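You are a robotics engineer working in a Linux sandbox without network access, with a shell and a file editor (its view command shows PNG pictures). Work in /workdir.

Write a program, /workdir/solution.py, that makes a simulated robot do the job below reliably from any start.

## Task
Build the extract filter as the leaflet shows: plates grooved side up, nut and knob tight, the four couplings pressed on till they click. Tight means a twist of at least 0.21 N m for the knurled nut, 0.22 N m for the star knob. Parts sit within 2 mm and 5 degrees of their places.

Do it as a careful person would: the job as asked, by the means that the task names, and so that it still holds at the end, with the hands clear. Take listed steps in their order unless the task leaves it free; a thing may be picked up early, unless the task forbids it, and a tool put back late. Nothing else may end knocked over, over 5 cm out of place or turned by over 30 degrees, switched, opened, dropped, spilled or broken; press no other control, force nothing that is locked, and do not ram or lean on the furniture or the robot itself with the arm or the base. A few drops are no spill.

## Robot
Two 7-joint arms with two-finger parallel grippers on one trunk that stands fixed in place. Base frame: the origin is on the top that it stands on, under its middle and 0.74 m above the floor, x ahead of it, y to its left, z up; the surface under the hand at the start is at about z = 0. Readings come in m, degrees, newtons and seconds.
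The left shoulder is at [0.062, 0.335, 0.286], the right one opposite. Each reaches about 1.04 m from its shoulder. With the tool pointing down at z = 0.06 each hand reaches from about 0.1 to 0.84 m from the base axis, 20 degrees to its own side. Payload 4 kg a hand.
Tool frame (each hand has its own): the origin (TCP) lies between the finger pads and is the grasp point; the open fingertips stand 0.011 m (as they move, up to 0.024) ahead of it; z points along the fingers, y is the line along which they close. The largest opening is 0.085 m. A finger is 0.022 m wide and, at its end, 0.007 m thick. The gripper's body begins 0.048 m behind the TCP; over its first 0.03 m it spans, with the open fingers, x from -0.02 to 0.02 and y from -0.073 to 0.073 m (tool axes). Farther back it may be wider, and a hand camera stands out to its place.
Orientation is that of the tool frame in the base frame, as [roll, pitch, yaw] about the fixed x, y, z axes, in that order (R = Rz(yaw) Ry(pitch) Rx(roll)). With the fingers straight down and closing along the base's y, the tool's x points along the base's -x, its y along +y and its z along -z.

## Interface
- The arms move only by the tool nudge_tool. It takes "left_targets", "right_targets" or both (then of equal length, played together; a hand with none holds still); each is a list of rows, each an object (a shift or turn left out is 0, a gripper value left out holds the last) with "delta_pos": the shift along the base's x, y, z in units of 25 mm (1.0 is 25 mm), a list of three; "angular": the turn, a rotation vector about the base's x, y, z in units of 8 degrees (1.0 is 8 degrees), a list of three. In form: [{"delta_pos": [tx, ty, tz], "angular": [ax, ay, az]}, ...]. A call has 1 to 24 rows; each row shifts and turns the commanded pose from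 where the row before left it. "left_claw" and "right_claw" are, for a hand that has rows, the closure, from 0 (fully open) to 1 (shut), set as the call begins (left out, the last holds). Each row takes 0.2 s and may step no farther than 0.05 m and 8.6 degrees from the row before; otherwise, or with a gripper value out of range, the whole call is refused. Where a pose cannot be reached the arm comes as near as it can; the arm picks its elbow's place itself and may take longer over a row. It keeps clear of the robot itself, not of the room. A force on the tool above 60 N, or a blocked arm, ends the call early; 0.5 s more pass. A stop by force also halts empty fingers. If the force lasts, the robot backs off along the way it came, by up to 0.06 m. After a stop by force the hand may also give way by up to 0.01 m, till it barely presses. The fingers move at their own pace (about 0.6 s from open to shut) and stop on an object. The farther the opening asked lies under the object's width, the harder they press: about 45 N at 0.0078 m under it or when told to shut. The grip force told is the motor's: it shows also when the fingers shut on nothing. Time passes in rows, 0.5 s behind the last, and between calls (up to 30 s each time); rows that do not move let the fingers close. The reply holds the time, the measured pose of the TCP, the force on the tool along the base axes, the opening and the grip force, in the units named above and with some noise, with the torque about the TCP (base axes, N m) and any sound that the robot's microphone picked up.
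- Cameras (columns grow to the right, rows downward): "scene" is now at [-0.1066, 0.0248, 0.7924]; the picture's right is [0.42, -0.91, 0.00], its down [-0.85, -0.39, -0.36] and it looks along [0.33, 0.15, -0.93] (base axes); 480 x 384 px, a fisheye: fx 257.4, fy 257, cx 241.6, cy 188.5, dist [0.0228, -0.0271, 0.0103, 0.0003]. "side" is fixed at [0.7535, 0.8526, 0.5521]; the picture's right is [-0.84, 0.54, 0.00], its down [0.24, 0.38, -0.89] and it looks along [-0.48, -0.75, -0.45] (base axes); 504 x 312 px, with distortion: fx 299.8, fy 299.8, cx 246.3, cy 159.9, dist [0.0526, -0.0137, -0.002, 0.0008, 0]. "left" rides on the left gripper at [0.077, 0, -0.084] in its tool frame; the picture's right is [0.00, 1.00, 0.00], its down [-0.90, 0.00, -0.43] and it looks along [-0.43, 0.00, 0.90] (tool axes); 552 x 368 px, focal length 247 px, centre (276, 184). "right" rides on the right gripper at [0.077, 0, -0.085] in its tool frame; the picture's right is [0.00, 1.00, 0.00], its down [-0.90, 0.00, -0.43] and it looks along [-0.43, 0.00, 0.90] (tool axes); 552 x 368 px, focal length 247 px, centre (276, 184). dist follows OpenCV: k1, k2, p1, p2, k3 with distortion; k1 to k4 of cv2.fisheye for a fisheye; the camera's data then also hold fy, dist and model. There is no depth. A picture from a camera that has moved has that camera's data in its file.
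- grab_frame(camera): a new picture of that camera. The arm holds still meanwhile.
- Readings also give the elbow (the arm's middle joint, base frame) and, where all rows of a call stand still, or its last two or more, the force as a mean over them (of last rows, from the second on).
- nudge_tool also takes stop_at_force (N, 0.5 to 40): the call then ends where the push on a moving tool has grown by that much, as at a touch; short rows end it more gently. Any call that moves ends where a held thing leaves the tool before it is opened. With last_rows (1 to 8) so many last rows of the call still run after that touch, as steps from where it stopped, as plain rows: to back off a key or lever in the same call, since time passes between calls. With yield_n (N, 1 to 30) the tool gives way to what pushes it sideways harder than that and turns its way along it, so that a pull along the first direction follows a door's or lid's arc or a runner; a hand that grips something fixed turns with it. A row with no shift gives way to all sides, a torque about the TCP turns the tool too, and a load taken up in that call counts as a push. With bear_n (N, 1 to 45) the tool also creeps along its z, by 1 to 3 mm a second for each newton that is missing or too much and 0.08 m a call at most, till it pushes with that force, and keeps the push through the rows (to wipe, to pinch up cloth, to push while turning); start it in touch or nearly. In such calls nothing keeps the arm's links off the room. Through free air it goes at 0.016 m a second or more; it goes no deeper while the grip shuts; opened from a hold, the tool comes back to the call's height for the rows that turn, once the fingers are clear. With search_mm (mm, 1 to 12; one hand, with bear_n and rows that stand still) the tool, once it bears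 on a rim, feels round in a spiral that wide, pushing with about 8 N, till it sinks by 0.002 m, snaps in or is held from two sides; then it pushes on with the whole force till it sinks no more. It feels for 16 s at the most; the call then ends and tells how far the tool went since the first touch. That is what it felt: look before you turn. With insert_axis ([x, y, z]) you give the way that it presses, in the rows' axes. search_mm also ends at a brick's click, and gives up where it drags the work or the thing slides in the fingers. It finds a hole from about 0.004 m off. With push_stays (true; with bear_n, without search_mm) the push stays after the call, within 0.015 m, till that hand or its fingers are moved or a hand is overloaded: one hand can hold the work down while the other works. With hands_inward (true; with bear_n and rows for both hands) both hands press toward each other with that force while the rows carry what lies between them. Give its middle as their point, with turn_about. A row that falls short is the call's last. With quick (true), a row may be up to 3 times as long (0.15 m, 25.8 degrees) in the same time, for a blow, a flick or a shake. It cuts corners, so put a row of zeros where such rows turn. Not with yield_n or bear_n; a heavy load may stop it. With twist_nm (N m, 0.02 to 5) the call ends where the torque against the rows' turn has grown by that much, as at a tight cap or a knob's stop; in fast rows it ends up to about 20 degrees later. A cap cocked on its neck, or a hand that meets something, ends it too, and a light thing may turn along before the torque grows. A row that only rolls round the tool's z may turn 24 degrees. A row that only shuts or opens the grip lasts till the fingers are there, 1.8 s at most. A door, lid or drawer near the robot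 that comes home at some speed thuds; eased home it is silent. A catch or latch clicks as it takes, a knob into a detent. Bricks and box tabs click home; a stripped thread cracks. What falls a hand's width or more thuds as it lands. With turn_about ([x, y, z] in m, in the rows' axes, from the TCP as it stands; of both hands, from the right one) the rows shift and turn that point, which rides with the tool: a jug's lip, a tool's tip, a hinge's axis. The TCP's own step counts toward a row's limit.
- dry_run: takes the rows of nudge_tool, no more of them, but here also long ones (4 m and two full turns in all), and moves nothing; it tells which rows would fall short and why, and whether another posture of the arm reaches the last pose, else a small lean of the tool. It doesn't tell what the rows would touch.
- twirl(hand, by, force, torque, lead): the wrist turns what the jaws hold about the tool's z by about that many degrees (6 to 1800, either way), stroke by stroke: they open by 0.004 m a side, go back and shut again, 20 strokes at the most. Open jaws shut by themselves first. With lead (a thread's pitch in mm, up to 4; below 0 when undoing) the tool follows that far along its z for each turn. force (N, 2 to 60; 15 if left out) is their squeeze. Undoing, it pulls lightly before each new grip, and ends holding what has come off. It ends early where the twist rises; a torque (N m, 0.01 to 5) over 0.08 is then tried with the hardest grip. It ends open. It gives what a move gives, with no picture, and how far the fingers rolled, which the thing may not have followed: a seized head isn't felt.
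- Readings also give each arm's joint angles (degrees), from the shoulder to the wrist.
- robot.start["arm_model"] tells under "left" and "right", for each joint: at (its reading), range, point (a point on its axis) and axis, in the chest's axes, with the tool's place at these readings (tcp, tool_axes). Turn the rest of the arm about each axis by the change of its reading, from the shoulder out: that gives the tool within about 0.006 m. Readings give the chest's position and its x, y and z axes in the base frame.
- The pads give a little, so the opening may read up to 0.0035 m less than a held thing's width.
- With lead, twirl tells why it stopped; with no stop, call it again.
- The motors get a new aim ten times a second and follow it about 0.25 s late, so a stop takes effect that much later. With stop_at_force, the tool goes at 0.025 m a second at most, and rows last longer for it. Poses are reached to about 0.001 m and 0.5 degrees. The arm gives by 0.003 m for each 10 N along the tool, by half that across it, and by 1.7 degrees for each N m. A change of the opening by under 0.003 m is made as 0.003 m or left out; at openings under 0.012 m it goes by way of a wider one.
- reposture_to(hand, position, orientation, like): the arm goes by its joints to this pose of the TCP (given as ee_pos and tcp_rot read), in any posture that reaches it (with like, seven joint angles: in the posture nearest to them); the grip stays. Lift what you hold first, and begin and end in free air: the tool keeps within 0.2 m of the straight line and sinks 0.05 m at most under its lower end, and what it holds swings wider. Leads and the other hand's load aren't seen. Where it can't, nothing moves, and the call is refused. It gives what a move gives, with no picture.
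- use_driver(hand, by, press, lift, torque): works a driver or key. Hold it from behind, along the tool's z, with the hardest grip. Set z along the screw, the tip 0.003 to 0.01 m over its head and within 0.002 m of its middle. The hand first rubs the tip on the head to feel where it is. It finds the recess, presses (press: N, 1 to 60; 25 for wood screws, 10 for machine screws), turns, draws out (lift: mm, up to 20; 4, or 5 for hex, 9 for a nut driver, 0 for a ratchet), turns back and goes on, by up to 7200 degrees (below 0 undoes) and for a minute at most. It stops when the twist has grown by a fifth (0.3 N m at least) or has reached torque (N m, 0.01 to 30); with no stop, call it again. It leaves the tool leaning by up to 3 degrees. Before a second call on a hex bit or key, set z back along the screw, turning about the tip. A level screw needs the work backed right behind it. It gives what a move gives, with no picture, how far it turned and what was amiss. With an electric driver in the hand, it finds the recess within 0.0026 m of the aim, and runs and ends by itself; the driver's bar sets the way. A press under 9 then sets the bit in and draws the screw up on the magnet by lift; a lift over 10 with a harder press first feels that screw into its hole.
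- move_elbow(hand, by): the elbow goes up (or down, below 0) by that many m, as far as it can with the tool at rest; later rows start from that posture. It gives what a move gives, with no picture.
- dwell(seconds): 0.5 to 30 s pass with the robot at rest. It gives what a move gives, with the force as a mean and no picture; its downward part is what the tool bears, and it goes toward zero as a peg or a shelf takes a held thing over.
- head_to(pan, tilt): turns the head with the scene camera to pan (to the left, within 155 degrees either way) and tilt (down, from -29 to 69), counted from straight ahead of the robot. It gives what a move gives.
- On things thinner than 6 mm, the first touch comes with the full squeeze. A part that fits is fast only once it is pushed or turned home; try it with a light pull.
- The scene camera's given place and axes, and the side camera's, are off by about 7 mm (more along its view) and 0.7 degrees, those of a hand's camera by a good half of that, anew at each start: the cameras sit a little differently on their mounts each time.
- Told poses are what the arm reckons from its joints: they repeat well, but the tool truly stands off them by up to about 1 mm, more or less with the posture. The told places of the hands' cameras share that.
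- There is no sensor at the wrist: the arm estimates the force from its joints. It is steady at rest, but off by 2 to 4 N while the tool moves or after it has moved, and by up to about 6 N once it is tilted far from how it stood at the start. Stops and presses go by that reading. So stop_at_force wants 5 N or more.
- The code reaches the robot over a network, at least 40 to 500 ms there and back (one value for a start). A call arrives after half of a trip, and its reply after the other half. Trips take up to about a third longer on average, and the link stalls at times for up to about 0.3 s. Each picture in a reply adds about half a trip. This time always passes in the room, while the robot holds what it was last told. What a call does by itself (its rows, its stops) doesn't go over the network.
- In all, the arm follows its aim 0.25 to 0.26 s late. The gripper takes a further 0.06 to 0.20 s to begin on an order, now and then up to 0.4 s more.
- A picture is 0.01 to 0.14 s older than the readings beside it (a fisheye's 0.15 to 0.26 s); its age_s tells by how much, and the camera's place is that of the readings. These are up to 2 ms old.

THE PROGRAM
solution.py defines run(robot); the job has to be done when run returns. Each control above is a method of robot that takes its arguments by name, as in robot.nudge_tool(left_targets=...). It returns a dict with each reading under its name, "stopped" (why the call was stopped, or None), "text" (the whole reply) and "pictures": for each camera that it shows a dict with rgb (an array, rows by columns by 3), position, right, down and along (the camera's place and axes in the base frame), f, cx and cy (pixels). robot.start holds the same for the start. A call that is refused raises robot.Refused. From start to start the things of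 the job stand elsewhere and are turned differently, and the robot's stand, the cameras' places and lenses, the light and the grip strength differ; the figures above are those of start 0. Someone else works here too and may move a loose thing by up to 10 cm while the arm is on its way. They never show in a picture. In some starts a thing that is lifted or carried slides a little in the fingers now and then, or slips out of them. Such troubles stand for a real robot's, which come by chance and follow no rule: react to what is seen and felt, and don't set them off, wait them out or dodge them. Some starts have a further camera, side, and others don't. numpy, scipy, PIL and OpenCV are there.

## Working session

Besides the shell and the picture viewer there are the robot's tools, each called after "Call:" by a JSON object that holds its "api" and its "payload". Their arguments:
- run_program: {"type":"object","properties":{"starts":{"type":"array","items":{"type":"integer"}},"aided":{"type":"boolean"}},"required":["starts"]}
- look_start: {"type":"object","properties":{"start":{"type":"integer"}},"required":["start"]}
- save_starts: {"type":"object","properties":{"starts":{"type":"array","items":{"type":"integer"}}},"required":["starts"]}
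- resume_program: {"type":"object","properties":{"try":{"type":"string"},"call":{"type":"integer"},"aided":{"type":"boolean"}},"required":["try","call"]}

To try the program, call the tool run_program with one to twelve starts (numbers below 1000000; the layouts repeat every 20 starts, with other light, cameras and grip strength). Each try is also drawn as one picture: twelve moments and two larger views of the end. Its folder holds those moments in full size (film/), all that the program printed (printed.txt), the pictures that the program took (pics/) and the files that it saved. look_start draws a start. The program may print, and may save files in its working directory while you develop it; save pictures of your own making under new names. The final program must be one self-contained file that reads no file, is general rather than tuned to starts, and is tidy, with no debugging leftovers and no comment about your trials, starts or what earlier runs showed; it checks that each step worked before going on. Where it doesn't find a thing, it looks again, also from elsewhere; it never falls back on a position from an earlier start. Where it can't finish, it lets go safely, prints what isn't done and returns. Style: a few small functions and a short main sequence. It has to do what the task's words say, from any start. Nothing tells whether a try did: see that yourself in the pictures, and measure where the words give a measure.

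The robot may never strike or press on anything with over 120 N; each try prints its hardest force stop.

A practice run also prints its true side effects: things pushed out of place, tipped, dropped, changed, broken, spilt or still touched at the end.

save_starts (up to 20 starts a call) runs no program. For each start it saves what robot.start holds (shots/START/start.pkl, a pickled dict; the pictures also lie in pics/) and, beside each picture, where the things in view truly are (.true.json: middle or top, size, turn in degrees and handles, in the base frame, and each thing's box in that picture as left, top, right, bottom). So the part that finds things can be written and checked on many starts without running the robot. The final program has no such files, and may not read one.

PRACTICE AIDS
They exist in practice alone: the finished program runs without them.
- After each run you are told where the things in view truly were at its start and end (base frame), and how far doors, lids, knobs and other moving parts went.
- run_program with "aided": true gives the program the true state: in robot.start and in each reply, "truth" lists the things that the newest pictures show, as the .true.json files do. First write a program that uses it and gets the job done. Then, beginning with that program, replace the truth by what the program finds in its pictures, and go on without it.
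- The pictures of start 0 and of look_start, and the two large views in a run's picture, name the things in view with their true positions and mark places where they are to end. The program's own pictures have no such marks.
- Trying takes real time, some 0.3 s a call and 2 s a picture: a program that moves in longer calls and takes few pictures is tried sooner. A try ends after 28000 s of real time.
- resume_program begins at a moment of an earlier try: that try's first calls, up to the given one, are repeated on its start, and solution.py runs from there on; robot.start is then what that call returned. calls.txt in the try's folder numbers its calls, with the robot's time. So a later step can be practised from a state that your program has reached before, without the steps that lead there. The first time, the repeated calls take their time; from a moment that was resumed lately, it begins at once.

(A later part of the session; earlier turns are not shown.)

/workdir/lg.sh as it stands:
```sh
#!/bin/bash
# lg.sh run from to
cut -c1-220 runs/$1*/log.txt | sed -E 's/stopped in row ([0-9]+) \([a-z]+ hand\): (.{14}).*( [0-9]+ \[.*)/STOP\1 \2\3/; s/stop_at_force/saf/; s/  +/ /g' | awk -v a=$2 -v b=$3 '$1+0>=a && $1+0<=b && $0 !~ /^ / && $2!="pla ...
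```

```bash
cd /workdir; cat > sh.sh <<'E'
#!/bin/bash
# sh.sh run start from to
./lg.sh $1_start$2 $3 $4 | grep -v ' taking ' | sed -E "s/ play / /; s/yaw (-?[0-9]+) tilt (-?[0-9]+)/\1\/\2/; s/\['[a-z]+_claw'\]/claw/; s/'bear_n', 'search_mm', 'insert_axis'/feel/; s/ \[\]$//" | cut -c1-${W:-150}; echo
E
chmod +x sh.sh; ./sh.sh 022 32 514 534 | grep -v travel; ./sh.sh 022 24 560 578 | grep -v travel;  grep -h snap runs/022_start*/log.txt | sed -E 's/.*play (.) [0-9.]+ \[.* ([0-9.]+) *\] yaw .* tilt (-?[0-9]+) F \[.*, (.*)\] op ([0-9.]+).*/\1 z\2 t\3 F\4 op\5/' | tr '\n' ';'
```

```text
514 r 1474.0 [0.2831 0.0515 0.2282] -249/50 F [2.4, 1.8, -1.4] op 0.022 41.4 foot [0.2891 0.035 0.2044] 24
515 r 1476.0 [0.2832 0.0519 0.1276] -249/50 F [2.6, 2.2, -2.0] op 0.022 41.0 foot [0.2892 0.0354 0.1038] 3
516 r 1478.2 [0.2835 0.0517 0.0873] -249/49 F [2.9, 2.0, -1.5] op 0.022 40.8 foot [0.2896 0.0353 0.0634] 1 ['saf']
517 fit line_up red tail [0.2892 0.036 0.0632] shift mm [-0.4 0.6 -0.2] match 0.56
518 r 1479.2 [0.2848 0.0518 0.0808] -250/49 F [2.0, 2.0, -1.7] op 0.022 41.7 foot [0.2902 0.036 0.0567] 1
519 r 1480.2 [0.2846 0.0515 0.0708] -249/49 F [1.6, 2.2, -1.3] op 0.022 41.6 foot [0.29 0.0357 0.0467] 1 ['saf']
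520 r 1482.3 [0.284 0.0517 0.0644] -250/50 F [1.9, 1.7, -0.6] op 0.022 41.3 foot [0.2894 0.0358 0.0404] STOP6 the force on t 6 ['saf']
521 r 1483.5 [0.284 0.0517 0.0644] -250/50 F [2.1, 1.5, -0.7] op 0.0345 0.1 1 claw
522 r 1484.5 [0.2842 0.052 0.1251] -249/49 F [1.9, 1.3, -1.6] op 0.0345 0.1 2
523 r 1485.8 [0.2842 0.0514 0.1251] -250/49 F [2.0, 1.3, -1.3] op 0.0 39.3 1 claw
524 r 1486.8 [0.2843 0.0513 0.1351] -250/49 F [1.8, 2.1, -1.6] op 0.0 38.8 1
526 r 1494.0 [0.2898 0.035 0.1349] -90/0 F [-0.4, 0.8, -1.5] op 0.0 39.2 30
527 r 1495.3 [0.2902 0.0359 0.118 ] -90/0 F [0.3, 0.8, -0.4] op 0.0 39.4 1 ['saf']
528 r 1499.1 [0.2913 0.0403 0.1101] -89/0 F [0.5, 0.3, 1.4] op 0.0 39.1 STOP14 the force on t 14 ['saf']
529 r 1499.9 [0.2901 0.0356 0.1179] -89/0 F [0.1, 0.4, -1.2] op 0.0 39.2 1
530 r 1503.5 [0.2901 0.0362 0.1098] -89/0 F [-0.5, -0.1, 1.4] op 0.0 39.1 STOP14 the force on t 14 ['saf']
531 r 1504.4 [0.2893 0.0345 0.1177] -90/0 F [0.2, 0.5, -1.7] op 0.0 39.2 1
532 r 1508.0 [0.2899 0.036 0.1097] -89/0 F [0.5, -0.7, 2.0] op 0.0 39.2 STOP14 the force on t 14 ['saf']
533 r 1508.8 [0.2891 0.0349 0.1177] -89/0 F [0.5, -1.6, -1.0] op 0.0 39.1 1
534 r 1510.4 [0.2896 0.0335 0.1564] -89/0 F [1.2, 0.5, -0.4] op 0.0 39.7 1
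534 !!! Setback: the red tail did not click

561 l 1618.7 [0.294 0.2486 0.1359] -109/-40 F [0.6, 0.4, -1.0] op 0.0216 47.8 foot [0.2889 0.2344 0.1068] 27
562 l 1621.1 [0.2944 0.2485 0.0933] -110/-39 F [-0.1, 1.4, 0.8] op 0.0216 48.2 foot [0.2892 0.2344 0.0642] 1 ['saf']
563 fit line_up red tail [0.2893 0.2344 0.0642] shift mm [ 0. -0. 0.] match 0.92
564 l 1622.5 [0.2945 0.2479 0.085 ] -109/-40 F [1.2, 1.0, -0.1] op 0.0216 47.9 foot [0.2892 0.2337 0.056 ] 1
565 l 1623.6 [0.2945 0.2477 0.0765] -109/-40 F [0.9, -0.4, 0.5] op 0.0216 47.8 foot [0.2893 0.2335 0.0475] 1 ['saf']
566 l 1625.4 [0.2948 0.2492 0.0709] -109/-40 F [0.5, 1.4, 1.4] op 0.0216 48.2 foot [0.2895 0.235 0.0419] STOP5 the force on t 6 ['saf']
567 l 1626.5 [0.2938 0.2491 0.0711] -109/-40 F [0.2, 0.7, 0.4] op 0.0344 0.1 1 claw
568 l 1627.7 [0.2938 0.248 0.1313] -109/-39 F [1.7, 0.5, -1.7] op 0.0344 0.1 2
569 l 1629.1 [0.2941 0.2481 0.131 ] -109/-39 F [1.8, 0.3, -1.6] op 0.0 40.7 1 claw
570 l 1632.8 [0.2891 0.2343 0.1347] -89/0 F [1.2, 0.3, 0.0] op 0.0 40.7 15
571 l 1634.2 [0.2897 0.2344 0.1184] -89/0 F [0.6, 0.6, 0.1] op 0.0 40.5 1 ['saf']
572 l 1637.9 [0.2927 0.2335 0.1082] -90/0 F [-2.2, 0.7, 0.7] op 0.0 40.7 STOP14 the force on t 15 ['saf']
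573 l 1638.8 [0.2884 0.2342 0.1183] -89/0 F [-0.1, -0.4, -1.3] op 0.0 40.6 1
574 l 1642.3 [0.2902 0.2346 0.108 ] -89/0 F [0.0, 0.4, 3.1] op 0.0 41.1 STOP13 the force on t 14 ['saf']
575 l 1643.2 [0.2877 0.2341 0.1181] -90/0 F [0.3, -0.1, -2.5] op 0.0 40.4 1
576 l 1646.7 [0.2898 0.2343 0.1078] -89/0 F [1.7, 1.7, 4.8] op 0.0 40.5 STOP14 the force on t 14 ['saf']
577 l 1647.7 [0.2874 0.2342 0.1174] -90/0 F [0.6, -0.1, -2.3] op 0.0 41.6 1
578 l 1648.6 [0.2873 0.2335 0.1579] -90/0 F [2.0, -1.0, -1.1] op 0.0 40.8 1
578 !!! Setback: the red tail did not click

l z0.0979 t0 F35.4 op0.0;r z0.0581 t15 F0.0 op0.0212;r z0.1039 t0 F43.6 op0.0;l z0.0843 t16 F-2.7 op0.0439;r z0.0672 t16 F-1.1 op0.0216;l z0.1041 t0 F38.6 op0.0;l z0.1049 t0 F26.0 op0.0;l z0.0836 t17 F0.8 op0.0441;r z0.066 t42 F-0.6 op0.0216;l z0.1041 t0 F4.5 op0.0;l z0.0977 t0 F29.6 op0.0;r z0.0661 t13 F3.0 op0.022;l z0.104 t0 F38.7 op0.0;r z0.1044 t0 F37.5 op0.0;l z0.0603 t6 F-0.8 op0.042;l z0.0658 t13 F0.7 op0.0212;l z0.1046 t0 F35.3 op0.0;l z0.0826 t31 F0.5 op0.0432;l z0.0662 t15 F1.1 op0.0216;l z0.1061 t14 F2.5 op0.0;l z0.1049 t0 F36.2 op0.0;l z0.0976 t0 F32.2 op0.0;r z0.0665 t29 F-1.9 op0.022;r z0.1046 t0 F-0.1 op0.0;r z0.0824 t11 F-3.2 op0.0423;r z0.0669 t12 F-0.5 op0.0219;l z0.1039 t0 F32.2 op0.0;l z0.0712 t8 F-0.7 op0.0423;r z0.064 t14 F-4.3 op0.0216;r z0.1039 t0 F39.9 op0.0;l z0.1037 t0 F41.8 op0.0;l z0.0845 t16 F1.5 op0.0429;l z0.1047 t0 F2.4 op0.0;l z0.104 t0 F44.1 op0.0;l z0.0981 t0 F36.6 op0.0;r z0.0656 t31 F-1.8 op0.0221;l z0.1052 t0 F2.5 op0.0;l z0.1042 t0 F39.4 op0.0;
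```

```bash
cd /workdir && wc -l src/*.py && cat src/a_head.py src/c_motion.py
```

```text
  126 src/a_head.py
  180 src/b_vision.py
  202 src/c_motion.py
  179 src/d_place.py
  319 src/e_steps.py
 1006 total
"""Builds the extract filter: stacks plates and pads, closes the bell and presses on the couplings.

Lengths are in metres and angles in degrees.
"""
import itertools
from copy import copy
from dataclasses import dataclass, field, replace

import cv2
import numpy as np
from scipy.ndimage import map_coordinates
from scipy.optimize import least_squares
from scipy.spatial.transform import Rotation

X, Y, UP = np.eye(3)
CIRCLE = np.array([[np.cos(a), np.sin(a)] for a in np.linspace(0, 2 * np.pi, 48, endpoint=False)])


class Setback(Exception):
    """A step did not work."""


def require(condition, complaint):
    if not condition:
        raise Setback(complaint)


def heading(angle):
    return np.array([np.cos(np.radians(angle)), np.sin(np.radians(angle)), 0])


def bearing(direction):
    return np.degrees(np.arctan2(direction[1], direction[0]))


def at_height(point, height):
    return np.array([point[0], point[1], height])


def turn(axes, angles):
    return Rotation.from_euler(axes, angles, degrees=True).as_matrix()


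def facing(yaw, tilt):
    """Tool axes of a hand that points down; tilt > 0 leans it to the yaw's side, camera uppermost."""
    return turn("ZY", [yaw, tilt + 180])


def angle_between(axes, other):
    return np.degrees(Rotation.from_matrix(axes @ other.T).magnitude())


# ---------------------------------------------------------------- the kit

@dataclass(frozen=True)
class Kind:
    name: str
    colour: str
    circles: tuple       # (radius, height) of the circles whose outline shows that colour
    height: float = 0
    width: float = 0     # across the grip
    tips: float = 0      # how far above its foot the fingertips take it
    leans: tuple = (0,)  # tilts of the hand with which it can be put in its place, the best first
    lies: bool = False
    squeeze: float = 0.01


GREEN = Kind("green plate", "green", ((0.029, 0), (0.029, 0.01)), 0.01, 0.058, 0.0015, (50, 60))
ORANGE = replace(GREEN, name="orange plate", colour="orange")
PAD = Kind("filter pad", "pale", ((0.029, 0), (0.029, 0.004)), 0.0038, 0.058, -0.004, (50, 60))
STRAY_PAD = replace(PAD, name="stray filter pad", tips=0.0005, leans=(0,))  # off its peg, flat on the table
DISC = Kind("pressure disc", "grey", ((0.029, 0.01),), 0.01, 0.058, 0.0015, (50, 60))
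NUT = Kind("knurled nut", "brass", ((0.016, 0), (0.016, 0.014)), 0.014, 0.032, 0.002)
BELL = Kind("bell", "dark", ((0.0365, 0.1075), (0.0365, 0.116)), 0.135, 0.028, 0.121, (15, 0, 30))
WASHER = Kind("sealing washer", "red", ((0.011, 0), (0.011, 0.008)), 0.008, 0.022, 0.0015, (30, 15, 40, 50), squeeze=0.0018)
KNOB = Kind("star knob", "dark", ((0.01, 0), (0.0183, 0.0145), (0.018, 0.022)), 0.025, 0.037, 0.004)
GAUGE = Kind("gauge", "pale", ((0.0218, 0.041),), 0.043, 0.044, 0.028, (15, 30, -15, 40))
CAP = Kind("drain cap", "dark", ((0.0107, 0), (0.0107, 0.0225)), 0.024, 0.022, 0.008, (15, 30, -15, 40))
RED_TAIL = Kind("red tail", "red", ((0.011, 0), (0.011, 0.024)), 0.048, 0.022, 0.017, (50, 55, 60, -30, -35, -40), True)
BLUE_TAIL = replace(RED_TAIL, name="blue tail", colour="blue")
FINGERTIPS = Kind("shut fingertips", "dark", ((0, 0),))

STACK = [GREEN, PAD, ORANGE, PAD, GREEN, PAD, ORANGE, PAD, GREEN, PAD, DISC]
PORTS = {GAUGE: 0.075, CAP: -0.075, RED_TAIL: 0.125, BLUE_TAIL: -0.125}  # along the base, from the rod
KIT = STACK + [NUT, BELL, WASHER, KNOB] + list(PORTS)

SEAL = Kind("seal of the base", "red", ((0.038, 0.028),))
IN_MARK = Kind("red mark of the base", "red", ((0.011, 0.028), (0.011, 0.031)))
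OUT_MARK = replace(IN_MARK, name="blue mark of the base", colour="blue")
MARKS = {SEAL: 0, IN_MARK: PORTS[RED_TAIL], OUT_MARK: PORTS[BLUE_TAIL]}

PEG_SEAT, BASE_TOP, PORT_SEAT, STACK_SEAT, SPIGOT_TOP, SHOULDER, ROD_TIP = 0.017, 0.028, 0.032, 0.036, 0.044, 0.125, 0.179


@dataclass(eq=False)
class Part:
    kind: Kind
    foot: np.ndarray  # middle of the face that goes downward on the filter
    axis: np.ndarray = field(default_factory=UP.copy)
    match: float = 0  # how well the picture showed it

    def points(self):
        across = np.linalg.svd(self.axis[None])[2][1:]
        return np.vstack([self.foot + height * self.axis + radius * CIRCLE @ across
                          for radius, height in self.kind.circles])

    def middle(self):
        return self.foot + self.axis * np.mean([height for _, height in self.kind.circles])

    def upright(self):
        return self.axis[2] > 0.7

    def radius(self):
        return max(radius for radius, _ in self.kind.circles)

    def moved(self, shift):
        return replace(self, foot=self.foot + shift)

    def turned(self, axes):
        return replace(self, foot=axes @ self.foot, axis=axes @ self.axis)


def apart(part, other):
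    return np.linalg.norm(part.middle()[:2] - other.middle()[:2])


# ---------------------------------------------------------------- moving

UPPER_ARM, FOREARM, WRIST = 0.4208, 0.3144, 0.3095
JOINT_LIMITS = np.array([175, 126, 175, 145, 175, 117, 175])
WIDEST, TOUCH = 0.085, 7
STILL = {"delta_pos": [0, 0, 0]}


def tip_reach(opening):
    """How far the fingertips stand ahead of the TCP."""
    return np.sqrt(0.057**2 - (opening / 2 - 0.0055)**2) - 0.0324


def hand_spheres(opening):
    """Spheres (x, y, z, radius in the tool frame) that cover the gripper, its camera and the wrist."""
    y, z = opening / 2, tip_reach(opening)
    half = [(0.007, y + 0.004, z - 0.004, 0.0045), (-0.007, y + 0.004, z - 0.004, 0.0045),
            (0.005, y + 0.007, z - 0.015, 0.008), (-0.005, y + 0.007, z - 0.015, 0.008),
            (0, y + 0.006, z - 0.031, 0.012), (0, y + 0.014, z - 0.054, 0.018), (0, y / 2 + 0.036, -0.055, 0.016),
            (0, y / 4 + 0.048, -0.08, 0.015), (0, 0.015, -0.068, 0.022), (-0.042, 0.008, -0.098, 0.018),
            (-0.042, 0.008, -0.112, 0.016), (0.053, 0.028, -0.157, 0.021)]
    middle = [(0.082, 0, -0.097, 0.02), (0.055, 0, -0.108, 0.012), (0.053, 0, -0.157, 0.021), (0, 0, -0.11, 0.04),
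              (0, 0, -0.15, 0.042), (0, 0, -0.19, 0.046), (0, 0, -0.23, 0.048), (0, 0, -0.27, 0.052),
              (0, 0, -WRIST, 0.055)]
    return np.array(half + [(a, -b, c, radius) for a, b, c, radius in half] + middle)


def box(middle, top, radius=0, half=(0, 0), along=X):
    """An upright obstacle: a rectangle of these half sides, grown by the radius."""
    return [middle[0], middle[1], along[0], along[1], *half, radius, top]


def distances(boxes, spheres):
    """Gaps between each sphere (x, y, z, radius) and each box."""
    x, y, cos, sin, length, width, radius, top = np.array(boxes).T
    dx, dy, above = spheres[:, :1] - x, spheres[:, 1:2] - y, spheres[:, 2:3] - top

    def outside(a, b):
        return np.hypot(np.maximum(a, 0), np.maximum(b, 0)) + np.minimum(np.maximum(a, b), 0)

    beside = outside(abs(dx * cos + dy * sin) - length, abs(dy * cos - dx * sin) - width) - radius
    return outside(beside, above) - spheres[:, 3:]


class Hand:
    """One arm with its gripper and camera."""

    def __init__(self, robot, side):
        self.robot, self.side = robot, side
        self.mirror = 1 if side == "left" else -1
        self.shoulder = np.array([0.06, 0.33 * self.mirror, 0.286])
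        self.signs = np.array([-self.mirror, 1, self.mirror, 1, self.mirror, 1, self.mirror])
        self.mount = np.zeros(6)    # the camera's shift and turn from its told place
        self.table_colour = None    # as this camera shows it
        self.rod = None             # as this arm reckons it
        self.rod_axes = np.eye(3)   # the attitude in which it measured that
        self.load = None            # the held part, in the tool frame
        self.taken_with = None      # the attitude in which it was taken up
        self.sounds = ""
        self.read(robot.start)

    def read(self, reply):
        self.reply = reply
        self.position = np.array(reply[self.side + "_ee_pos"])
        self.axes = turn("xyz", reply[self.side + "_tcp_rot"])
        self.joints = np.array(reply[self.side + "_joint angles"])
        self.opening = reply[self.side + "_opening"]
        self.sounds += str(reply.get("heard", ""))

    def look(self):
        return Picture(self.robot.grab_frame(camera=self.side)["pictures"][self.side], self)

    def held(self):
        return self.load.turned(self.axes).moved(self.position)

    def hold(self, part):
        self.load = part.moved(-self.position).turned(self.axes.T)

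    def forward(self, joints):
        """Tool position and axes at these joint angles."""
        angles = joints * self.signs
        upper = turn("ZY", angles[:2])
        fore = upper @ turn("ZY", angles[2:4])
        axes = fore @ turn("ZYZ", angles[4:] + [0, 0, 180])
        return self.shoulder + UPPER_ARM * upper[:, 2] + FOREARM * fore[:, 2] + WRIST * axes[:, 2], axes

    def posture(self, position, axes):
        """Joint angles with the elbow straight up, the degrees that they have to spare, and the forearm's direction."""
        x, y, z = position - WRIST * axes[:, 2] - self.shoulder
        bend = (x * x + y * y + z * z - UPPER_ARM**2 - FOREARM**2) / (2 * UPPER_ARM * FOREARM)
        elbow = np.arccos(np.clip(bend, -1, 1))
        lean = np.arctan2(np.hypot(x, y), z) - np.arctan2(FOREARM * np.sin(elbow), UPPER_ARM + FOREARM * bend)
        swing, lean, elbow = np.degrees([np.arctan2(y, x), lean, elbow])
        fore = turn("ZY", [swing, lean + elbow])
        w = fore.T @ axes
        wrist = np.degrees([np.arctan2(w[1, 2], w[0, 2]), np.arccos(np.clip(w[2, 2], -1, 1)), np.arctan2(-w[2, 1], w[2, 0])])
        joints = np.array([swing, lean, 0, elbow, *wrist]) * self.signs
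        spare = (JOINT_LIMITS - abs(joints)) * [0.5, 1, 1, 2, 0.3, 1, 0.5]
        return joints, min(*spare, elbow - 20, wrist[1] - 12), fore[:, 2]

    def ease(self, position, axes, opening, boxes):
        """Above zero if the hand can come down to this pose: the lesser of spare degrees and half millimetres of room."""
        _, spare, fore = self.posture(position, axes)
        spare = min(spare, self.posture(position + 0.12 * UP, axes)[1])
        spheres = hand_spheres(opening)
        spheres[:, :3] = position + spheres[:, :3] @ axes.T
        arm = [[*position - WRIST * axes[:, 2] - back * fore, 0.055] for back in np.linspace(0, FOREARM, 6)[1:]]
        room = 2000 * min(distances(boxes, np.vstack([spheres, arm])).min(), 0.04)
        return min(spare, room) + 0.03 * max(spare, room)

    def play(self, rows, **options):
        """Runs rows; tells whether they ran to their end."""
        for first in range(0, len(rows), 24):
            self.read(self.robot.nudge_tool(**{self.side + "_targets": rows[first:first + 24]}, **options))
            self.check_grip()
            if self.reply["stopped"]:
                return False
        return True

    def check_grip(self):
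        if self.load and (abs(self.opening - self.load.kind.width) > 0.006 or "left the tool" in str(self.reply["stopped"])):
            name, self.load = self.load.kind.name, None
            raise Setback(f"the {name} is not in the fingers")

    def rows(self, poses, step=0.045):
        """Rows that lead from the present pose through these."""
        rows = []
        for (position, axes), (next_position, next_axes) in zip([(self.position, self.axes)] + poses, poses):
            shift = next_position - position
            spin = Rotation.from_matrix(next_axes @ axes.T).as_rotvec(degrees=True)
            count = int(max(np.linalg.norm(shift) / step, np.linalg.norm(spin) / 8.4)) + 1
            rows += [{"delta_pos": list(shift / count / 0.025), "angular": list(spin / count / 8)}] * count
        return rows

    def follow(self, poses, step=0.045, **options):
        """Moves through these poses; tells whether the tool got to the last."""
        position, axes = poses[-1]
        return (self.play(self.rows(poses, step), **options)
                and np.linalg.norm(self.position - position) < 0.005 and angle_between(self.axes, axes) < 3)

    def move(self, position, axes=None, **options):
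        return self.follow([(position, self.axes if axes is None else axes)], **options)

    def rise(self, height):
        return self.move(self.position + height * UP)

    def carry(self, foot, step=0.045):
        """Brings the held part's foot there; tells whether it touched nothing on the way."""
        shift = foot - self.held().foot
        shift[:2] -= np.clip(shift[:2] / 2, -0.0005, 0.0005)  # the arm's own scatter is only half made up for
        return self.move(self.position + shift, step=step, stop_at_force=TOUCH)

    def feel(self, force):
        """Presses the held part down, feeling round for the way on."""
        self.play([STILL] * 2, bear_n=force, search_mm=3, insert_axis=[0, 0, -1])

    def open(self, width):
        self.play([STILL], **{self.side + "_claw": float(np.clip(1 - width / WIDEST, 0, 1))})

    def clear_height(self, arc, attitudes, boxes):
        """The least height at which the hand and its load pass over the boxes along this arc."""
        spheres = hand_spheres(self.opening)
        if self.load:
            heights = np.linspace(0, self.load.kind.height, 4)
            spheres = np.vstack([spheres] + [[*self.load.foot + h * self.load.axis, self.load.radius()] for h in heights])
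        swept = np.vstack([np.c_[at_height(position, 0) + spheres[:, :3] @ axes.T, spheres[:, 3]]
                           for position, axes in zip(arc, attitudes)])
        low_boxes = [obstacle for obstacle in boxes if obstacle[-1] < 0.3] + [box((0, 0), 0, radius=2)]
        heights = np.arange(arc[:, 2].min(), 0.45, 0.01)
        return next((h for h in heights if distances(low_boxes, swept + [0, 0, h, 0]).min() > 0.025), 0.45)

    def travel(self, position, axes, boxes):
        """Rises, swings over the boxes to this pose and comes down to it, feeling its way where the room is tight."""
        goal = self.posture(position, axes)[0]
        shares = np.linspace(0, 1, int(abs(goal - self.joints).max() / 6) + 3)[:, None]
        arc, attitudes = map(np.array, zip(*map(self.forward, self.joints + shares * (goal - self.joints))))
        arc += (1 - shares) * (self.position - arc[0]) + shares * (position - arc[-1])
        arc[:, 2] = np.linspace(self.position[2], position[2], len(arc))
        height = self.clear_height(arc, attitudes, boxes)
        arc[:, 2], attitudes[-1] = np.maximum(arc[:, 2], height), axes
        if height > self.position[2] + 0.003:
            self.move(arc[0])
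        arrived = self.follow(list(zip(arc[1:], attitudes[1:]))) or self.move(arc[-1], axes)
        if not arrived or abs(self.posture(arc[-1], axes)[0] - self.joints).max() > 60:
            self.reposture(at_height(position, max(0.3, position[2], height + 0.05)), axes)
        free = self.clear_height(position[None], [axes], boxes)
        arrived = self.position[2] < free + 0.005 or self.move(at_height(position, free), axes)
        if free > position[2] or not arrived:
            arrived = self.move(position, axes, stop_at_force=2 * TOUCH)
        require(arrived, f"the {self.side} hand did not reach its place")

    def reposture(self, position, axes):
        """Goes to this pose by the joints, well above the table, and takes the planned posture there."""
        self.move(at_height(self.position, max(0.33, self.position[2])))
        try:
            self.read(self.robot.reposture_to(hand=self.side, position=list(position), like=list(self.posture(position, axes)[0]),
                                              orientation=list(Rotation.from_matrix(axes).as_euler("xyz", degrees=True))))
        except self.robot.Refused:
            self.move(position, axes)
        require(np.linalg.norm(self.position - position) < 0.02, f"the {self.side} arm found no way to its place")
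```

```bash
cd /workdir && cat src/d_place.py
```

```text
# ---------------------------------------------------------------- the workplace

STATIONS = [((0.36, 0.52), (0.38, 0.32), (0.3, 0.12)), ((0.22, 0.5), (0.5, 0.45), (0.46, 0.2), (0.26, 0.2), (0.36, 0.02))]
CELL = 0.005
GRID = np.stack(np.meshgrid(np.arange(-0.2, 0.9, CELL), np.arange(-0.8, 0.8, CELL), 0, indexing="ij"), axis=-1)[:, :, 0]


def part_box(part):
    if part.upright():
        return box(part.foot, part.foot[2] + part.kind.height, part.radius())
    half = part.kind.height / 2
    return box(part.foot + half * part.axis, 2 * part.radius(), half=(half, part.radius()), along=part.axis)


def plan_view(pictures, colour):
    """The cells of the grid on the table's plane that any picture shows in that colour."""
    return np.any([np.nan_to_num(picture.sample(colour, picture.project(GRID))) > 0 for picture in pictures], axis=0)


def bench_boxes(bare, rod):
    """The higher bench that overhangs the table's right edge, with the things on it."""
    xs, ys = GRID[:, 0, 0], GRID[0, :, 1]
    shares = bare[(xs > 0.15) & (xs < rod[0] + 0.38)].mean(axis=0)
    edge = ys[(np.gradient(shares) > 0.1) & (ys < rod[1] - 0.5)].max(initial=ys[0]) + 0.036
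    return [box((0.3, edge - 0.5), 0.17, half=(1, 0.5)), box((0.3, edge - 0.53), 0.27, half=(1, 0.5))]


def leaflet_boxes(bare, rod):
    """Steps that cover the leaflet, which leans back from where it hides the table behind the base."""
    def rim(margin):
        return ([(-margin, side, 0) for side in np.linspace(-0.2, 0.2, 21)]
                + [(depth, side * (0.21 + margin), 0) for depth in (0.01, 0.02, 0.03, 0.04) for side in (-1, 1)])

    places = GRID[(abs(GRID[..., 0] - rod[0] - 0.2) < 0.1) & (abs(GRID[..., 1] - rod[1]) < 0.15)]
    ways = []
    for angle in range(-16, 17, 2):
        cells = np.rint((places[:, None] + np.array(rim(0.008) + rim(-0.008)) @ turn("Z", angle).T - GRID[0, 0]) / CELL)
        around, within = np.split(bare[cells[..., 0].astype(int), cells[..., 1].astype(int)], 2, axis=1)
        contrast = around.mean(axis=1) - within.mean(axis=1)
        ways.append((contrast.max(), places[contrast > contrast.max() - 0.01].mean(axis=0), heading(angle)))
    contrast, foot, back = max(ways, key=lambda way: way[0])
    require(contrast > 0.4, "the leaflet is not to be seen")
    return [box(foot + back * (depth + 0.16) / 2, 1.75 * depth + 0.025, half=((0.16 - depth) / 2 + 0.003, 0.216), along=back)
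            for depth in np.linspace(0, 0.14, 11)]


def base_boxes(rod, along):
    """The block, the rod, the spigots and the feet."""
    return ([box(rod, BASE_TOP, half=(0.142, 0.043), along=along), box(rod, ROD_TIP, 0.005)]
            + [box(rod + port * along, SPIGOT_TOP, 0.005) for port in PORTS.values()]
            + [box(rod + foot * along, 0.012, half=(0.013, 0.06), along=along) for foot in (-0.093, 0.093)])


def tray_boxes(blue):
    blue = cv2.morphologyEx(blue.astype(np.uint8), cv2.MORPH_OPEN, np.ones((3, 3)))
    boxes = []
    for contour in cv2.findContours(blue, cv2.RETR_EXTERNAL, cv2.CHAIN_APPROX_SIMPLE)[0]:
        if cv2.contourArea(contour) > 400:
            middle, sides, angle = cv2.minAreaRect(GRID[contour[:, 0, 1], contour[:, 0, 0], :2].astype(np.float32))
            boxes.append(box(middle, 0.006, half=np.array(sides) / 2, along=heading(angle)))
    return boxes


def find_base(pictures):
    """Where the rod stands, and the way along the base to its red mark."""
    seals = [part for picture in pictures for part in spot(picture, SEAL)]
    marks = [part for picture in pictures for part in spot(picture, IN_MARK) + spot(picture, OUT_MARK)]
    for seal in sorted(seals, key=lambda part: -part.match):
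        ways = [(mark.foot - seal.foot) / MARKS[mark.kind] for mark in marks if abs(apart(mark, seal) - 0.125) < 0.008]
        if len(ways) > 1:
            return seal.foot, heading(bearing(np.median(ways, axis=0)))
    raise Setback("the base is not to be seen")


def calibrate(hand, pictures, rod, along):
    """Sets the camera's mount so that all these pictures agree about the base; gives the base's direction."""
    def mark(kind, change):
        return Part(kind, rod + [*change[:2], 0] + MARKS[kind] * heading(bearing(along) + np.degrees(change[2])))

    fits = [(picture, fit(picture, mark(kind, np.zeros(3)), 0.01)) for picture in pictures for kind in MARKS]
    views = [(picture, part.kind, picture.edges(part, 3)) for picture, part in fits if part.match > 0.6]
    require(len(views) > 5, f"the {hand.side} camera saw too little of the base")
    spread = np.array([0.0025] * 3 + [0.005] * 3 + [0.01, 0.01, 0.03])

    def misfits(unknowns):
        hand.mount, change = np.split(unknowns[:9] * spread, [6])
        swell = dict(zip(MARKS, unknowns[9:]))
        return np.concatenate([0.7 * unknowns] + [np.nan_to_num(picture.misfit(mark(kind, change), edges) + swell[kind])
                                                  for picture, kind, edges in views])

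    best = least_squares(misfits, np.zeros(12), loss="soft_l1", f_scale=0.7, xtol=1e-4, ftol=1e-4).x[:9] * spread
    hand.mount = best[:6]
    return heading(bearing(along) + np.degrees(best[8]))


class Table:
    """The two hands and what they know of the things on the table."""

    def __init__(self, robot):
        self.hands = [Hand(robot, "left"), Hand(robot, "right")]
        self.rod = self.along = None
        self.furniture, self.fixed = [], []  # boxes for what is only in the way, and for what parts stand on
        self.loose, self.to_do = [], list(KIT)
        self.failed = []                     # hands and attitudes that have been tried on the present part
        self.surveys = 0

    def boxes(self, hand, *parts):
        """What is in this hand's way, but for these parts and what they stand on."""
        arms = [box(other.shoulder, 0.36 if other is hand else 0.8, 0.05 if other is hand else 0.07) for other in self.hands]
        boxes = np.array(self.fixed + [part_box(part) for part in self.loose] + arms + [box((0, 0), 1, 0.06)])
        for part in parts:
            boxes = boxes[distances(boxes, np.array([[*part.middle()[:2], -1, 0]]))[0] > 0]
        return np.vstack([boxes, *self.furniture])

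    def park(self, hand):
        position = np.array([0.34, 0.56 * hand.mirror, 0.4])
        if np.linalg.norm(hand.position - position) > 0.02:
            hand.travel(position, facing(90 * hand.mirror, 12), self.boxes(hand))

    def go(self, hand, position, axes):
        for other in self.hands:
            if other is not hand:
                self.park(other)
        hand.travel(position, axes, self.boxes(hand))

    def look_from(self, hand, position, axes):
        self.go(hand, position, axes)
        return hand.look()

    def sweep(self):
        """Pictures of the whole table, from other places than the last time."""
        self.surveys += 1
        pictures = []
        for hand in self.hands:
            own = [self.look_from(hand, np.array([x, y * hand.mirror, 0.38]), facing(90 * hand.mirror, 12))
                   for x, y in STATIONS[(self.surveys - 1) % 2]]
            if hand.table_colour is None:
                hand.table_colour = table_colour(own)
            pictures += own
        return pictures

    def survey(self):
        self.loose = gather(self.sweep(), self.to_do, self.loose)

    def take_stock(self, pictures):
        """Maps the furniture, the base, the tray with its pegs and the loose parts."""
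        bare = plan_view(pictures, "table")
        self.furniture = bench_boxes(bare, self.rod) + leaflet_boxes(bare, self.rod)
        self.loose = gather(pictures, self.to_do)
        self.fixed = base_boxes(self.rod, self.along) + tray_boxes(plan_view(pictures, "tray"))
        self.fixed += [box(part.foot, 0.026, 0.005) for part in self.loose if part.kind is PAD]

    def get_bearings(self):
        """Finds the base, calibrates both cameras on it and maps the table."""
        pictures = self.sweep()
        self.rod, self.along = find_base(pictures)
        self.take_stock(pictures)
        self.along = heading(bearing(sum(self.sight_rod(hand, pictures) for hand in self.hands[::-1])))
        self.take_stock(pictures)

    def sight_rod(self, hand, pictures):
        """Calibrates the camera and measures the rod in the attitude in which this hand will stack."""
        plate = Part(GREEN, at_height(self.rod, STACK_SEAT))
        hand.rod_axes = placing(self, hand, plate, 50)[1]
        position, yaw = grip_position(plate, hand.rod_axes), bearing(hand.rod_axes[:, 0])
        views = [(at_height(self.rod, 0.23), facing(yaw + side, 0)) for side in (90, -90)]
        views = [view for view in views if hand.ease(*view, WIDEST, self.boxes(hand)) > 0]
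        views += [(at_height(position, height), hand.rod_axes) for height in (0.34, 0.22)]
        close = [self.look_from(hand, *view) for view in views]
        require(hand.move(at_height(position, SHOULDER + 0.02), hand.rod_axes, stop_at_force=TOUCH), "the rod is in the way")
        close.append(hand.look())
        hand.rise(0.08)
        along = calibrate(hand, [picture for picture in pictures if picture.hand is hand] + close, self.rod, self.along)
        seal = fit(close[-1], Part(SEAL, self.rod), 0.01)
        require(seal.match > 0.5, "the seal is not to be seen")
        hand.rod = seal.foot
        return along
```

```bash
cd /workdir && cat src/e_steps.py
```

```text
# ---------------------------------------------------------------- taking parts up and setting them down

TILTS = (0, 15, -15, 30, -30, -35, 40, -40, 50, 55, 60)
EASY, GAPE = 3, 0.018


def lean_of(part, axes):
    """The hand's tilt once the part, taken in this attitude, stands upright."""
    x, _, z = part.axis @ axes
    return round(np.degrees(np.arctan2(x, -z)))


def grip_position(part, axes):
    """The TCP that puts the lowest corner of the fingertips at the part's grip."""
    corner = part.foot + part.kind.tips * part.axis
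    corner[2] = corner[2] if part.upright() else 0.002
    return corner - axes @ [-0.011 * np.clip(axes[2, 0] / 0.25, -1, 1), 0, tip_reach(part.kind.width)]


def placing(table, hand, seated, lean):
    """Ease and attitude of the best way to hold a part in its seat at that lean."""
    boxes = table.boxes(hand, seated)
    ways = [(hand.ease(grip_position(seated, axes), axes, seated.kind.width + 0.012, boxes), axes)
            for axes in (facing(yaw, lean) for yaw in range(-180, 180, 10))]
    return max(ways, key=lambda way: way[0] + 15 * (way[0] > 5) * np.allclose(way[1], hand.rod_axes))


def taking(table, parts, ease_after):
    """Ease, hand, part and attitude of the best way to take one of these parts, given the ease of each hand's leans."""
    ways = []
    for hand, part in itertools.product(table.hands, parts):
        boxes = table.boxes(hand, part)
        yaws = range(-180, 180, 10) if part.upright() else bearing(part.axis) + np.array([0, 180])
        for axes in itertools.starmap(facing, itertools.product(yaws, [0] if part.kind is STRAY_PAD else TILTS)):
            after = ease_after(hand, lean_of(part, axes))
            if after > 0:
                ease = hand.ease(grip_position(part, axes), axes, part.kind.width + GAPE, boxes)
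                across = max(0, -hand.mirror * part.foot[1] - 0.1)
                failures = sum(other is hand and angle_between(axes, tried) < 25 for other, tried in table.failed)
                ways.append((min(ease, after) + 0.05 * ease - 20 * across - 2 * failures**2, hand, part, axes))
    return max(ways, key=lambda way: way[0], default=(-np.inf,) * 4)


def take(table, hand, part, axes):
    """Looks at the part from above, takes it and lifts it."""
    kind = part.kind
    table.failed.append((hand, axes))
    hand.open(kind.width + GAPE)
    table.go(hand, grip_position(part, axes) + 0.07 * UP, axes)
    picture = hand.look()
    seen = fit(picture, part, 0.008)
    if seen.match < 0.45:
        seen = part
        require(is_there(picture, part), f"the {kind.name} is not where it was")
    elif not seen.upright():
        seen = fit(picture, laid_out(picture, kind, seen.middle()))
        axes = turn("Z", bearing(seen.axis) - bearing(part.axis)) @ axes
    position = grip_position(seen, axes)
    if hand.move(position + 0.03 * UP, axes, stop_at_force=TOUCH):
        hand.move(position, axes, stop_at_force=TOUCH)
    require(np.linalg.norm(hand.position - position) < 0.003, f"the hand did not get down to the {kind.name}")
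    require(is_there(hand.look(), seen), f"the {kind.name} has moved")
    hand.open(kind.width - kind.squeeze)
    table.loose.remove(part)
    hand.hold(seen)
    hand.load.foot[1] = hand.load.axis[1] = 0
    hand.taken_with = axes
    hand.check_grip()
    hand.rise(0.04)
    table.failed.pop()


def let_go(hand):
    """Opens the fingers and lifts them clear; gives the part where it was left."""
    part, hand.load = hand.held(), None
    hand.open(part.kind.width + 0.012)
    hand.rise(0.06)
    return part


def set_down(table, hand, ease_after=None):
    """Puts the held part on a free spot, if asked on the one where it is then taken best."""
    spots = np.array([[x, y, 0, 0] for x in np.arange(0.2, 0.46, 0.04) for y in np.arange(-0.4, 0.41, 0.04)])
    room = distances(table.boxes(hand), spots).min(axis=1) + 0.1 * hand.mirror * spots[:, 1]
    ways = []
    for place, yaw in itertools.product(spots[np.argsort(-room)[:30:3], :3], range(0, 360, 30)):
        axes = turn("Z", yaw) @ hand.taken_with
        part = hand.load.turned(axes)
        position = place - at_height(part.middle(), part.foot[2] - (0 if part.upright() else part.radius()))
        part = part.moved(position)
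        ease = min(hand.ease(position, axes, part.kind.width + 0.012, table.boxes(hand)),
                   2000 * (distances(table.boxes(hand), np.array([[*place, part.radius()]])).min() - 0.01))
        if ease > 0 and ease_after and (yaw % 90 == 0 or not part.upright()):
            ways.append((min(ease, taking(table, [part], ease_after)[0]) + 100, position, axes))
        ways.append((ease, position, axes))
    _, position, axes = max(ways, key=lambda way: way[0])
    table.go(hand, position + 0.04 * UP, axes)
    hand.move(position, stop_at_force=TOUCH)
    part = let_go(hand)
    table.loose.append(part.moved(-UP * (part.foot[2] - (0 if part.upright() else part.radius()))))


def taking_anyhow(table, parts):
    """The best way to take one of these parts only to move it: as nearly from above as there is room for."""
    level = 90 * parts[0].kind.lies
    return taking(table, parts, lambda hand, lean: 20 - abs(abs(lean) - level) / 5)


def make_room(table):
    """Moves aside the parts that the growing filter would hem in."""
    later = copy(table)
    later.fixed, later.loose = table.fixed + bell_boxes(table), []
    for part in list(table.loose):
        if np.linalg.norm(part.foot - table.rod) < 0.15 and taking_anyhow(later, [part])[0] < EASY + 2:
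            ease, hand, _, axes = taking_anyhow(table, [part])
            if ease > EASY:
                take(table, hand, part, axes)
                set_down(table, hand, lambda _, lean: 20 * (lean in part.kind.leans))


def fetch(table, seated):
    """Takes up a part in a grip that suits its seat, moving it first if it lies awkwardly; gives the hand."""
    kind = seated.kind
    eases = {(hand, lean): placing(table, hand, seated, lean)[0] for hand in table.hands for lean in kind.leans}

    def ease_after(hand, lean):
        return min(eases.get((hand, lean), 0), 12 if lean == kind.leans[0] or kind.lies else 7)

    for _ in range(3):
        parts = [part for part in table.loose if part.kind is kind]
        require(parts, f"no {kind.name} is to be seen")
        direct = taking(table, parts, ease_after)
        anyhow = direct if direct[0] > EASY or kind.height < 0.005 else taking_anyhow(table, parts)
        require(anyhow[0] > -12, f"the {kind.name} is out of reach")
        if direct[0] > min(EASY, anyhow[0] - 3):
            take(table, *direct[1:])
            return direct[1]
        take(table, *anyhow[1:])
        set_down(table, anyhow[1], ease_after)
    raise Setback(f"there is no room to take the {kind.name}")


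# ---------------------------------------------------------------- fitting them

def line_up(table, hand, seat, height):
    """Brings the held part upright over its seat, going by how the camera shows it in the fingers."""
    kind = hand.load.kind
    axes = placing(table, hand, Part(kind, seat), min(kind.leans, key=lambda lean: abs(lean - lean_of(hand.load, np.eye(3)))))[1]
    table.go(hand, at_height(seat, height + 0.02) - axes @ hand.load.foot, axes)
    seen = fit(hand.look(), hand.held(), 0.006, level=False)
    if seen.match > 0.35:
        hand.hold(seen)
    hand.move(at_height(seat, height + 0.012) - axes @ hand.load.foot, axes)


def lower(hand, seat, ledges):
    """Lowers the held part over the rod, slowly past each ledge, and feels for the hole where it catches."""
    stages = [stage for ledge in ledges for stage in ((ledge + 0.008, 0.045), (ledge + 0.005, 0.002),
                                                      (ledge + 0.002, 0.002), (ledge - 0.004, 0.001))]
    for height, step in stages + [(seat[2], 0.045)] * 2:
        if hand.held().foot[2] > height + 0.0015 and not hand.carry(at_height(seat, height), step):
            if hand.held().foot[2] > seat[2] + 0.002:
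                hand.feel(8)
                seat = at_height(hand.held().foot, seat[2])
    return hand.held().foot[2] < seat[2] + 0.004


def bring_to_rod(table, kind, height):
    """Fetches a part and lines it up over the rod; gives the hand and the seat."""
    hand = fetch(table, Part(kind, at_height(table.rod, height)))
    seat = at_height(hand.rod, height - min(0, kind.tips - 0.001))
    line_up(table, hand, seat, ROD_TIP)
    return hand, seat


def slide_on(table, kind, height, ledges):
    hand, seat = bring_to_rod(table, kind, height)
    require(lower(hand, seat, ledges), f"the {kind.name} did not go down to its place")
    return hand


def push_down(hand, top):
    """Lets go of a disc that sticks askew on the rod, and follows it down with the fingertips."""
    require(hand.held().foot[2] < SHOULDER - 0.006, f"the {hand.load.kind.name} did not pass the rod's shoulder")
    disc, hand.load = hand.held(), None
    hand.open(0.07)
    hand.rise(0.025)
    hand.open(0.04)
    fingertips = Part(replace(disc.kind, width=0.04, tips=0.001), at_height(disc.foot, top))
    position = grip_position(fingertips, hand.axes)
    hand.move(position, stop_at_force=TOUCH)
    seated = hand.position[2] < position[2] + 0.003
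    hand.rise(0.06)
    require(seated, f"the {disc.kind.name} hangs on the rod")


def stack(table, kind):
    height = STACK_SEAT + sum(done.height for done in KIT[:len(KIT) - len(table.to_do)])
    if kind is PAD and all(part.kind is not PAD for part in table.loose):
        let_go(slide_on(table, STRAY_PAD, SHOULDER - 0.009, (SHOULDER,)))  # any deeper, the rod would meet the palm
        return
    hand, seat = bring_to_rod(table, kind, height + 0.001)
    if lower(hand, seat, (SHOULDER,)):
        let_go(hand)
    else:
        push_down(hand, height + kind.height)
    table.fixed.append(part_box(Part(kind, at_height(table.rod, height))))


def tighten(hand):
    """Screws the held part down till the twist rises."""
    kind, start, turned = hand.load.kind, hand.position, 0
    hand.load = None
    for _ in range(6):
        hand.read(hand.robot.twirl(hand=hand.side, by=1080, lead=1, torque=0.34))
        turned += hand.reply.get("fingers rolled", 0)
        if hand.reply["stopped"]:
            break
        hand.move(at_height(hand.position, start[2] - min(0.004, turned / 500000)), stop_at_force=TOUCH)
    tight = "twist" in str(hand.reply["stopped"]) and turned > 360
    hand.rise(0.08)
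    require(tight, f"the {kind.name} did not get tight")


def screw_nut(table, kind):
    tighten(slide_on(table, kind, SHOULDER - 0.004, (SHOULDER,)))


def bell_boxes(table):
    return [box(table.rod, 0.15, BELL.circles[0][0]), box(table.rod, 0.2, 0.02)]


def set_bell(table, kind):
    let_go(slide_on(table, kind, BASE_TOP, ()))
    table.fixed += bell_boxes(table)


def set_washer(table, kind):
    let_go(slide_on(table, kind, BASE_TOP + BELL.height + 0.001, (ROD_TIP,)))


def screw_knob(table, kind):
    tighten(slide_on(table, kind, ROD_TIP - 0.002, ()))


def press_top(table, hand, seated):
    """Presses on a coupling's top with the shut fingertips."""
    top = Part(FINGERTIPS, seated.foot + seated.kind.height * UP)
    _, axes = max((placing(table, hand, top, lean) for lean in (0, 15, -15, 30)), key=lambda way: min(way[0], 8))
    position = grip_position(top, axes)
    hand.open(0)
    table.go(hand, position + 0.03 * UP, axes)
    hand.move(position + 0.014 * UP, axes, stop_at_force=TOUCH)
    for _ in range(3):
        if "snap" not in hand.sounds:
            hand.move(position - 0.014 * UP, axes, step=0.002, stop_at_force=40)
            hand.move(position + 0.014 * UP, axes)
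    hand.rise(0.04)


def press_on(table, kind):
    """Presses a coupling onto its spigot till it clicks; a tail, which is held off its axis, is pressed from above."""
    hand = fetch(table, Part(kind, at_height(table.rod + PORTS[kind] * table.along, PORT_SEAT)))
    seated = Part(kind, at_height(hand.rod + PORTS[kind] * table.along, PORT_SEAT))
    line_up(table, hand, seated.foot, SPIGOT_TOP)
    hand.sounds = ""
    hand.carry(at_height(seated.foot, SPIGOT_TOP + 0.003))
    hand.carry(seated.foot + 0.004 * UP, 0.002)
    for force in (10, 10) if kind.lies else (30, 45):
        if "snap" not in hand.sounds and (hand.held().foot[2] > SPIGOT_TOP - 0.002 or not kind.lies):
            hand.feel(force)
    require(hand.held().foot[2] < SPIGOT_TOP - 0.002, f"the {kind.name} did not go onto its spigot")
    let_go(hand)
    table.fixed.append(part_box(seated))
    if "snap" not in hand.sounds:
        press_top(table, hand, seated)
    require("snap" in hand.sounds, f"the {kind.name} did not click")


STEPS = {**dict.fromkeys(STACK, stack), NUT: screw_nut, BELL: set_bell, WASHER: set_washer, KNOB: screw_knob,
         **dict.fromkeys(PORTS, press_on)}


def clear_hands(table):
    """Sets down whatever a hand still holds and parks both."""
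    for hand in table.hands:
        if hand.position[2] < 0.3:
            hand.move(hand.position + 0.08 * UP, stop_at_force=20)
        if hand.load:
            set_down(table, hand)
        table.park(hand)
        hand.open(WIDEST)


def persist(table, step, *arguments):
    """Does a step; after a setback it looks at the table anew and begins again. Tells whether it was done."""
    table.failed = []
    for attempt in range(6):
        try:
            if attempt:
                clear_hands(table)
                if table.along is not None and step is not clear_hands:
                    table.survey()
            step(table, *arguments)
            return True
        except (Setback, table.hands[0].robot.Refused) as setback:
            print("Setback:", setback)
    return False


def run(robot):
    table = Table(robot)
    if persist(table, Table.get_bearings):
        persist(table, make_room)
        while table.to_do and persist(table, STEPS[table.to_do[0]], table.to_do[0]):
            table.to_do.pop(0)
    persist(table, clear_hands)
    if table.to_do:
        print("Not fitted:", ", ".join(kind.name for kind in table.to_do))
```

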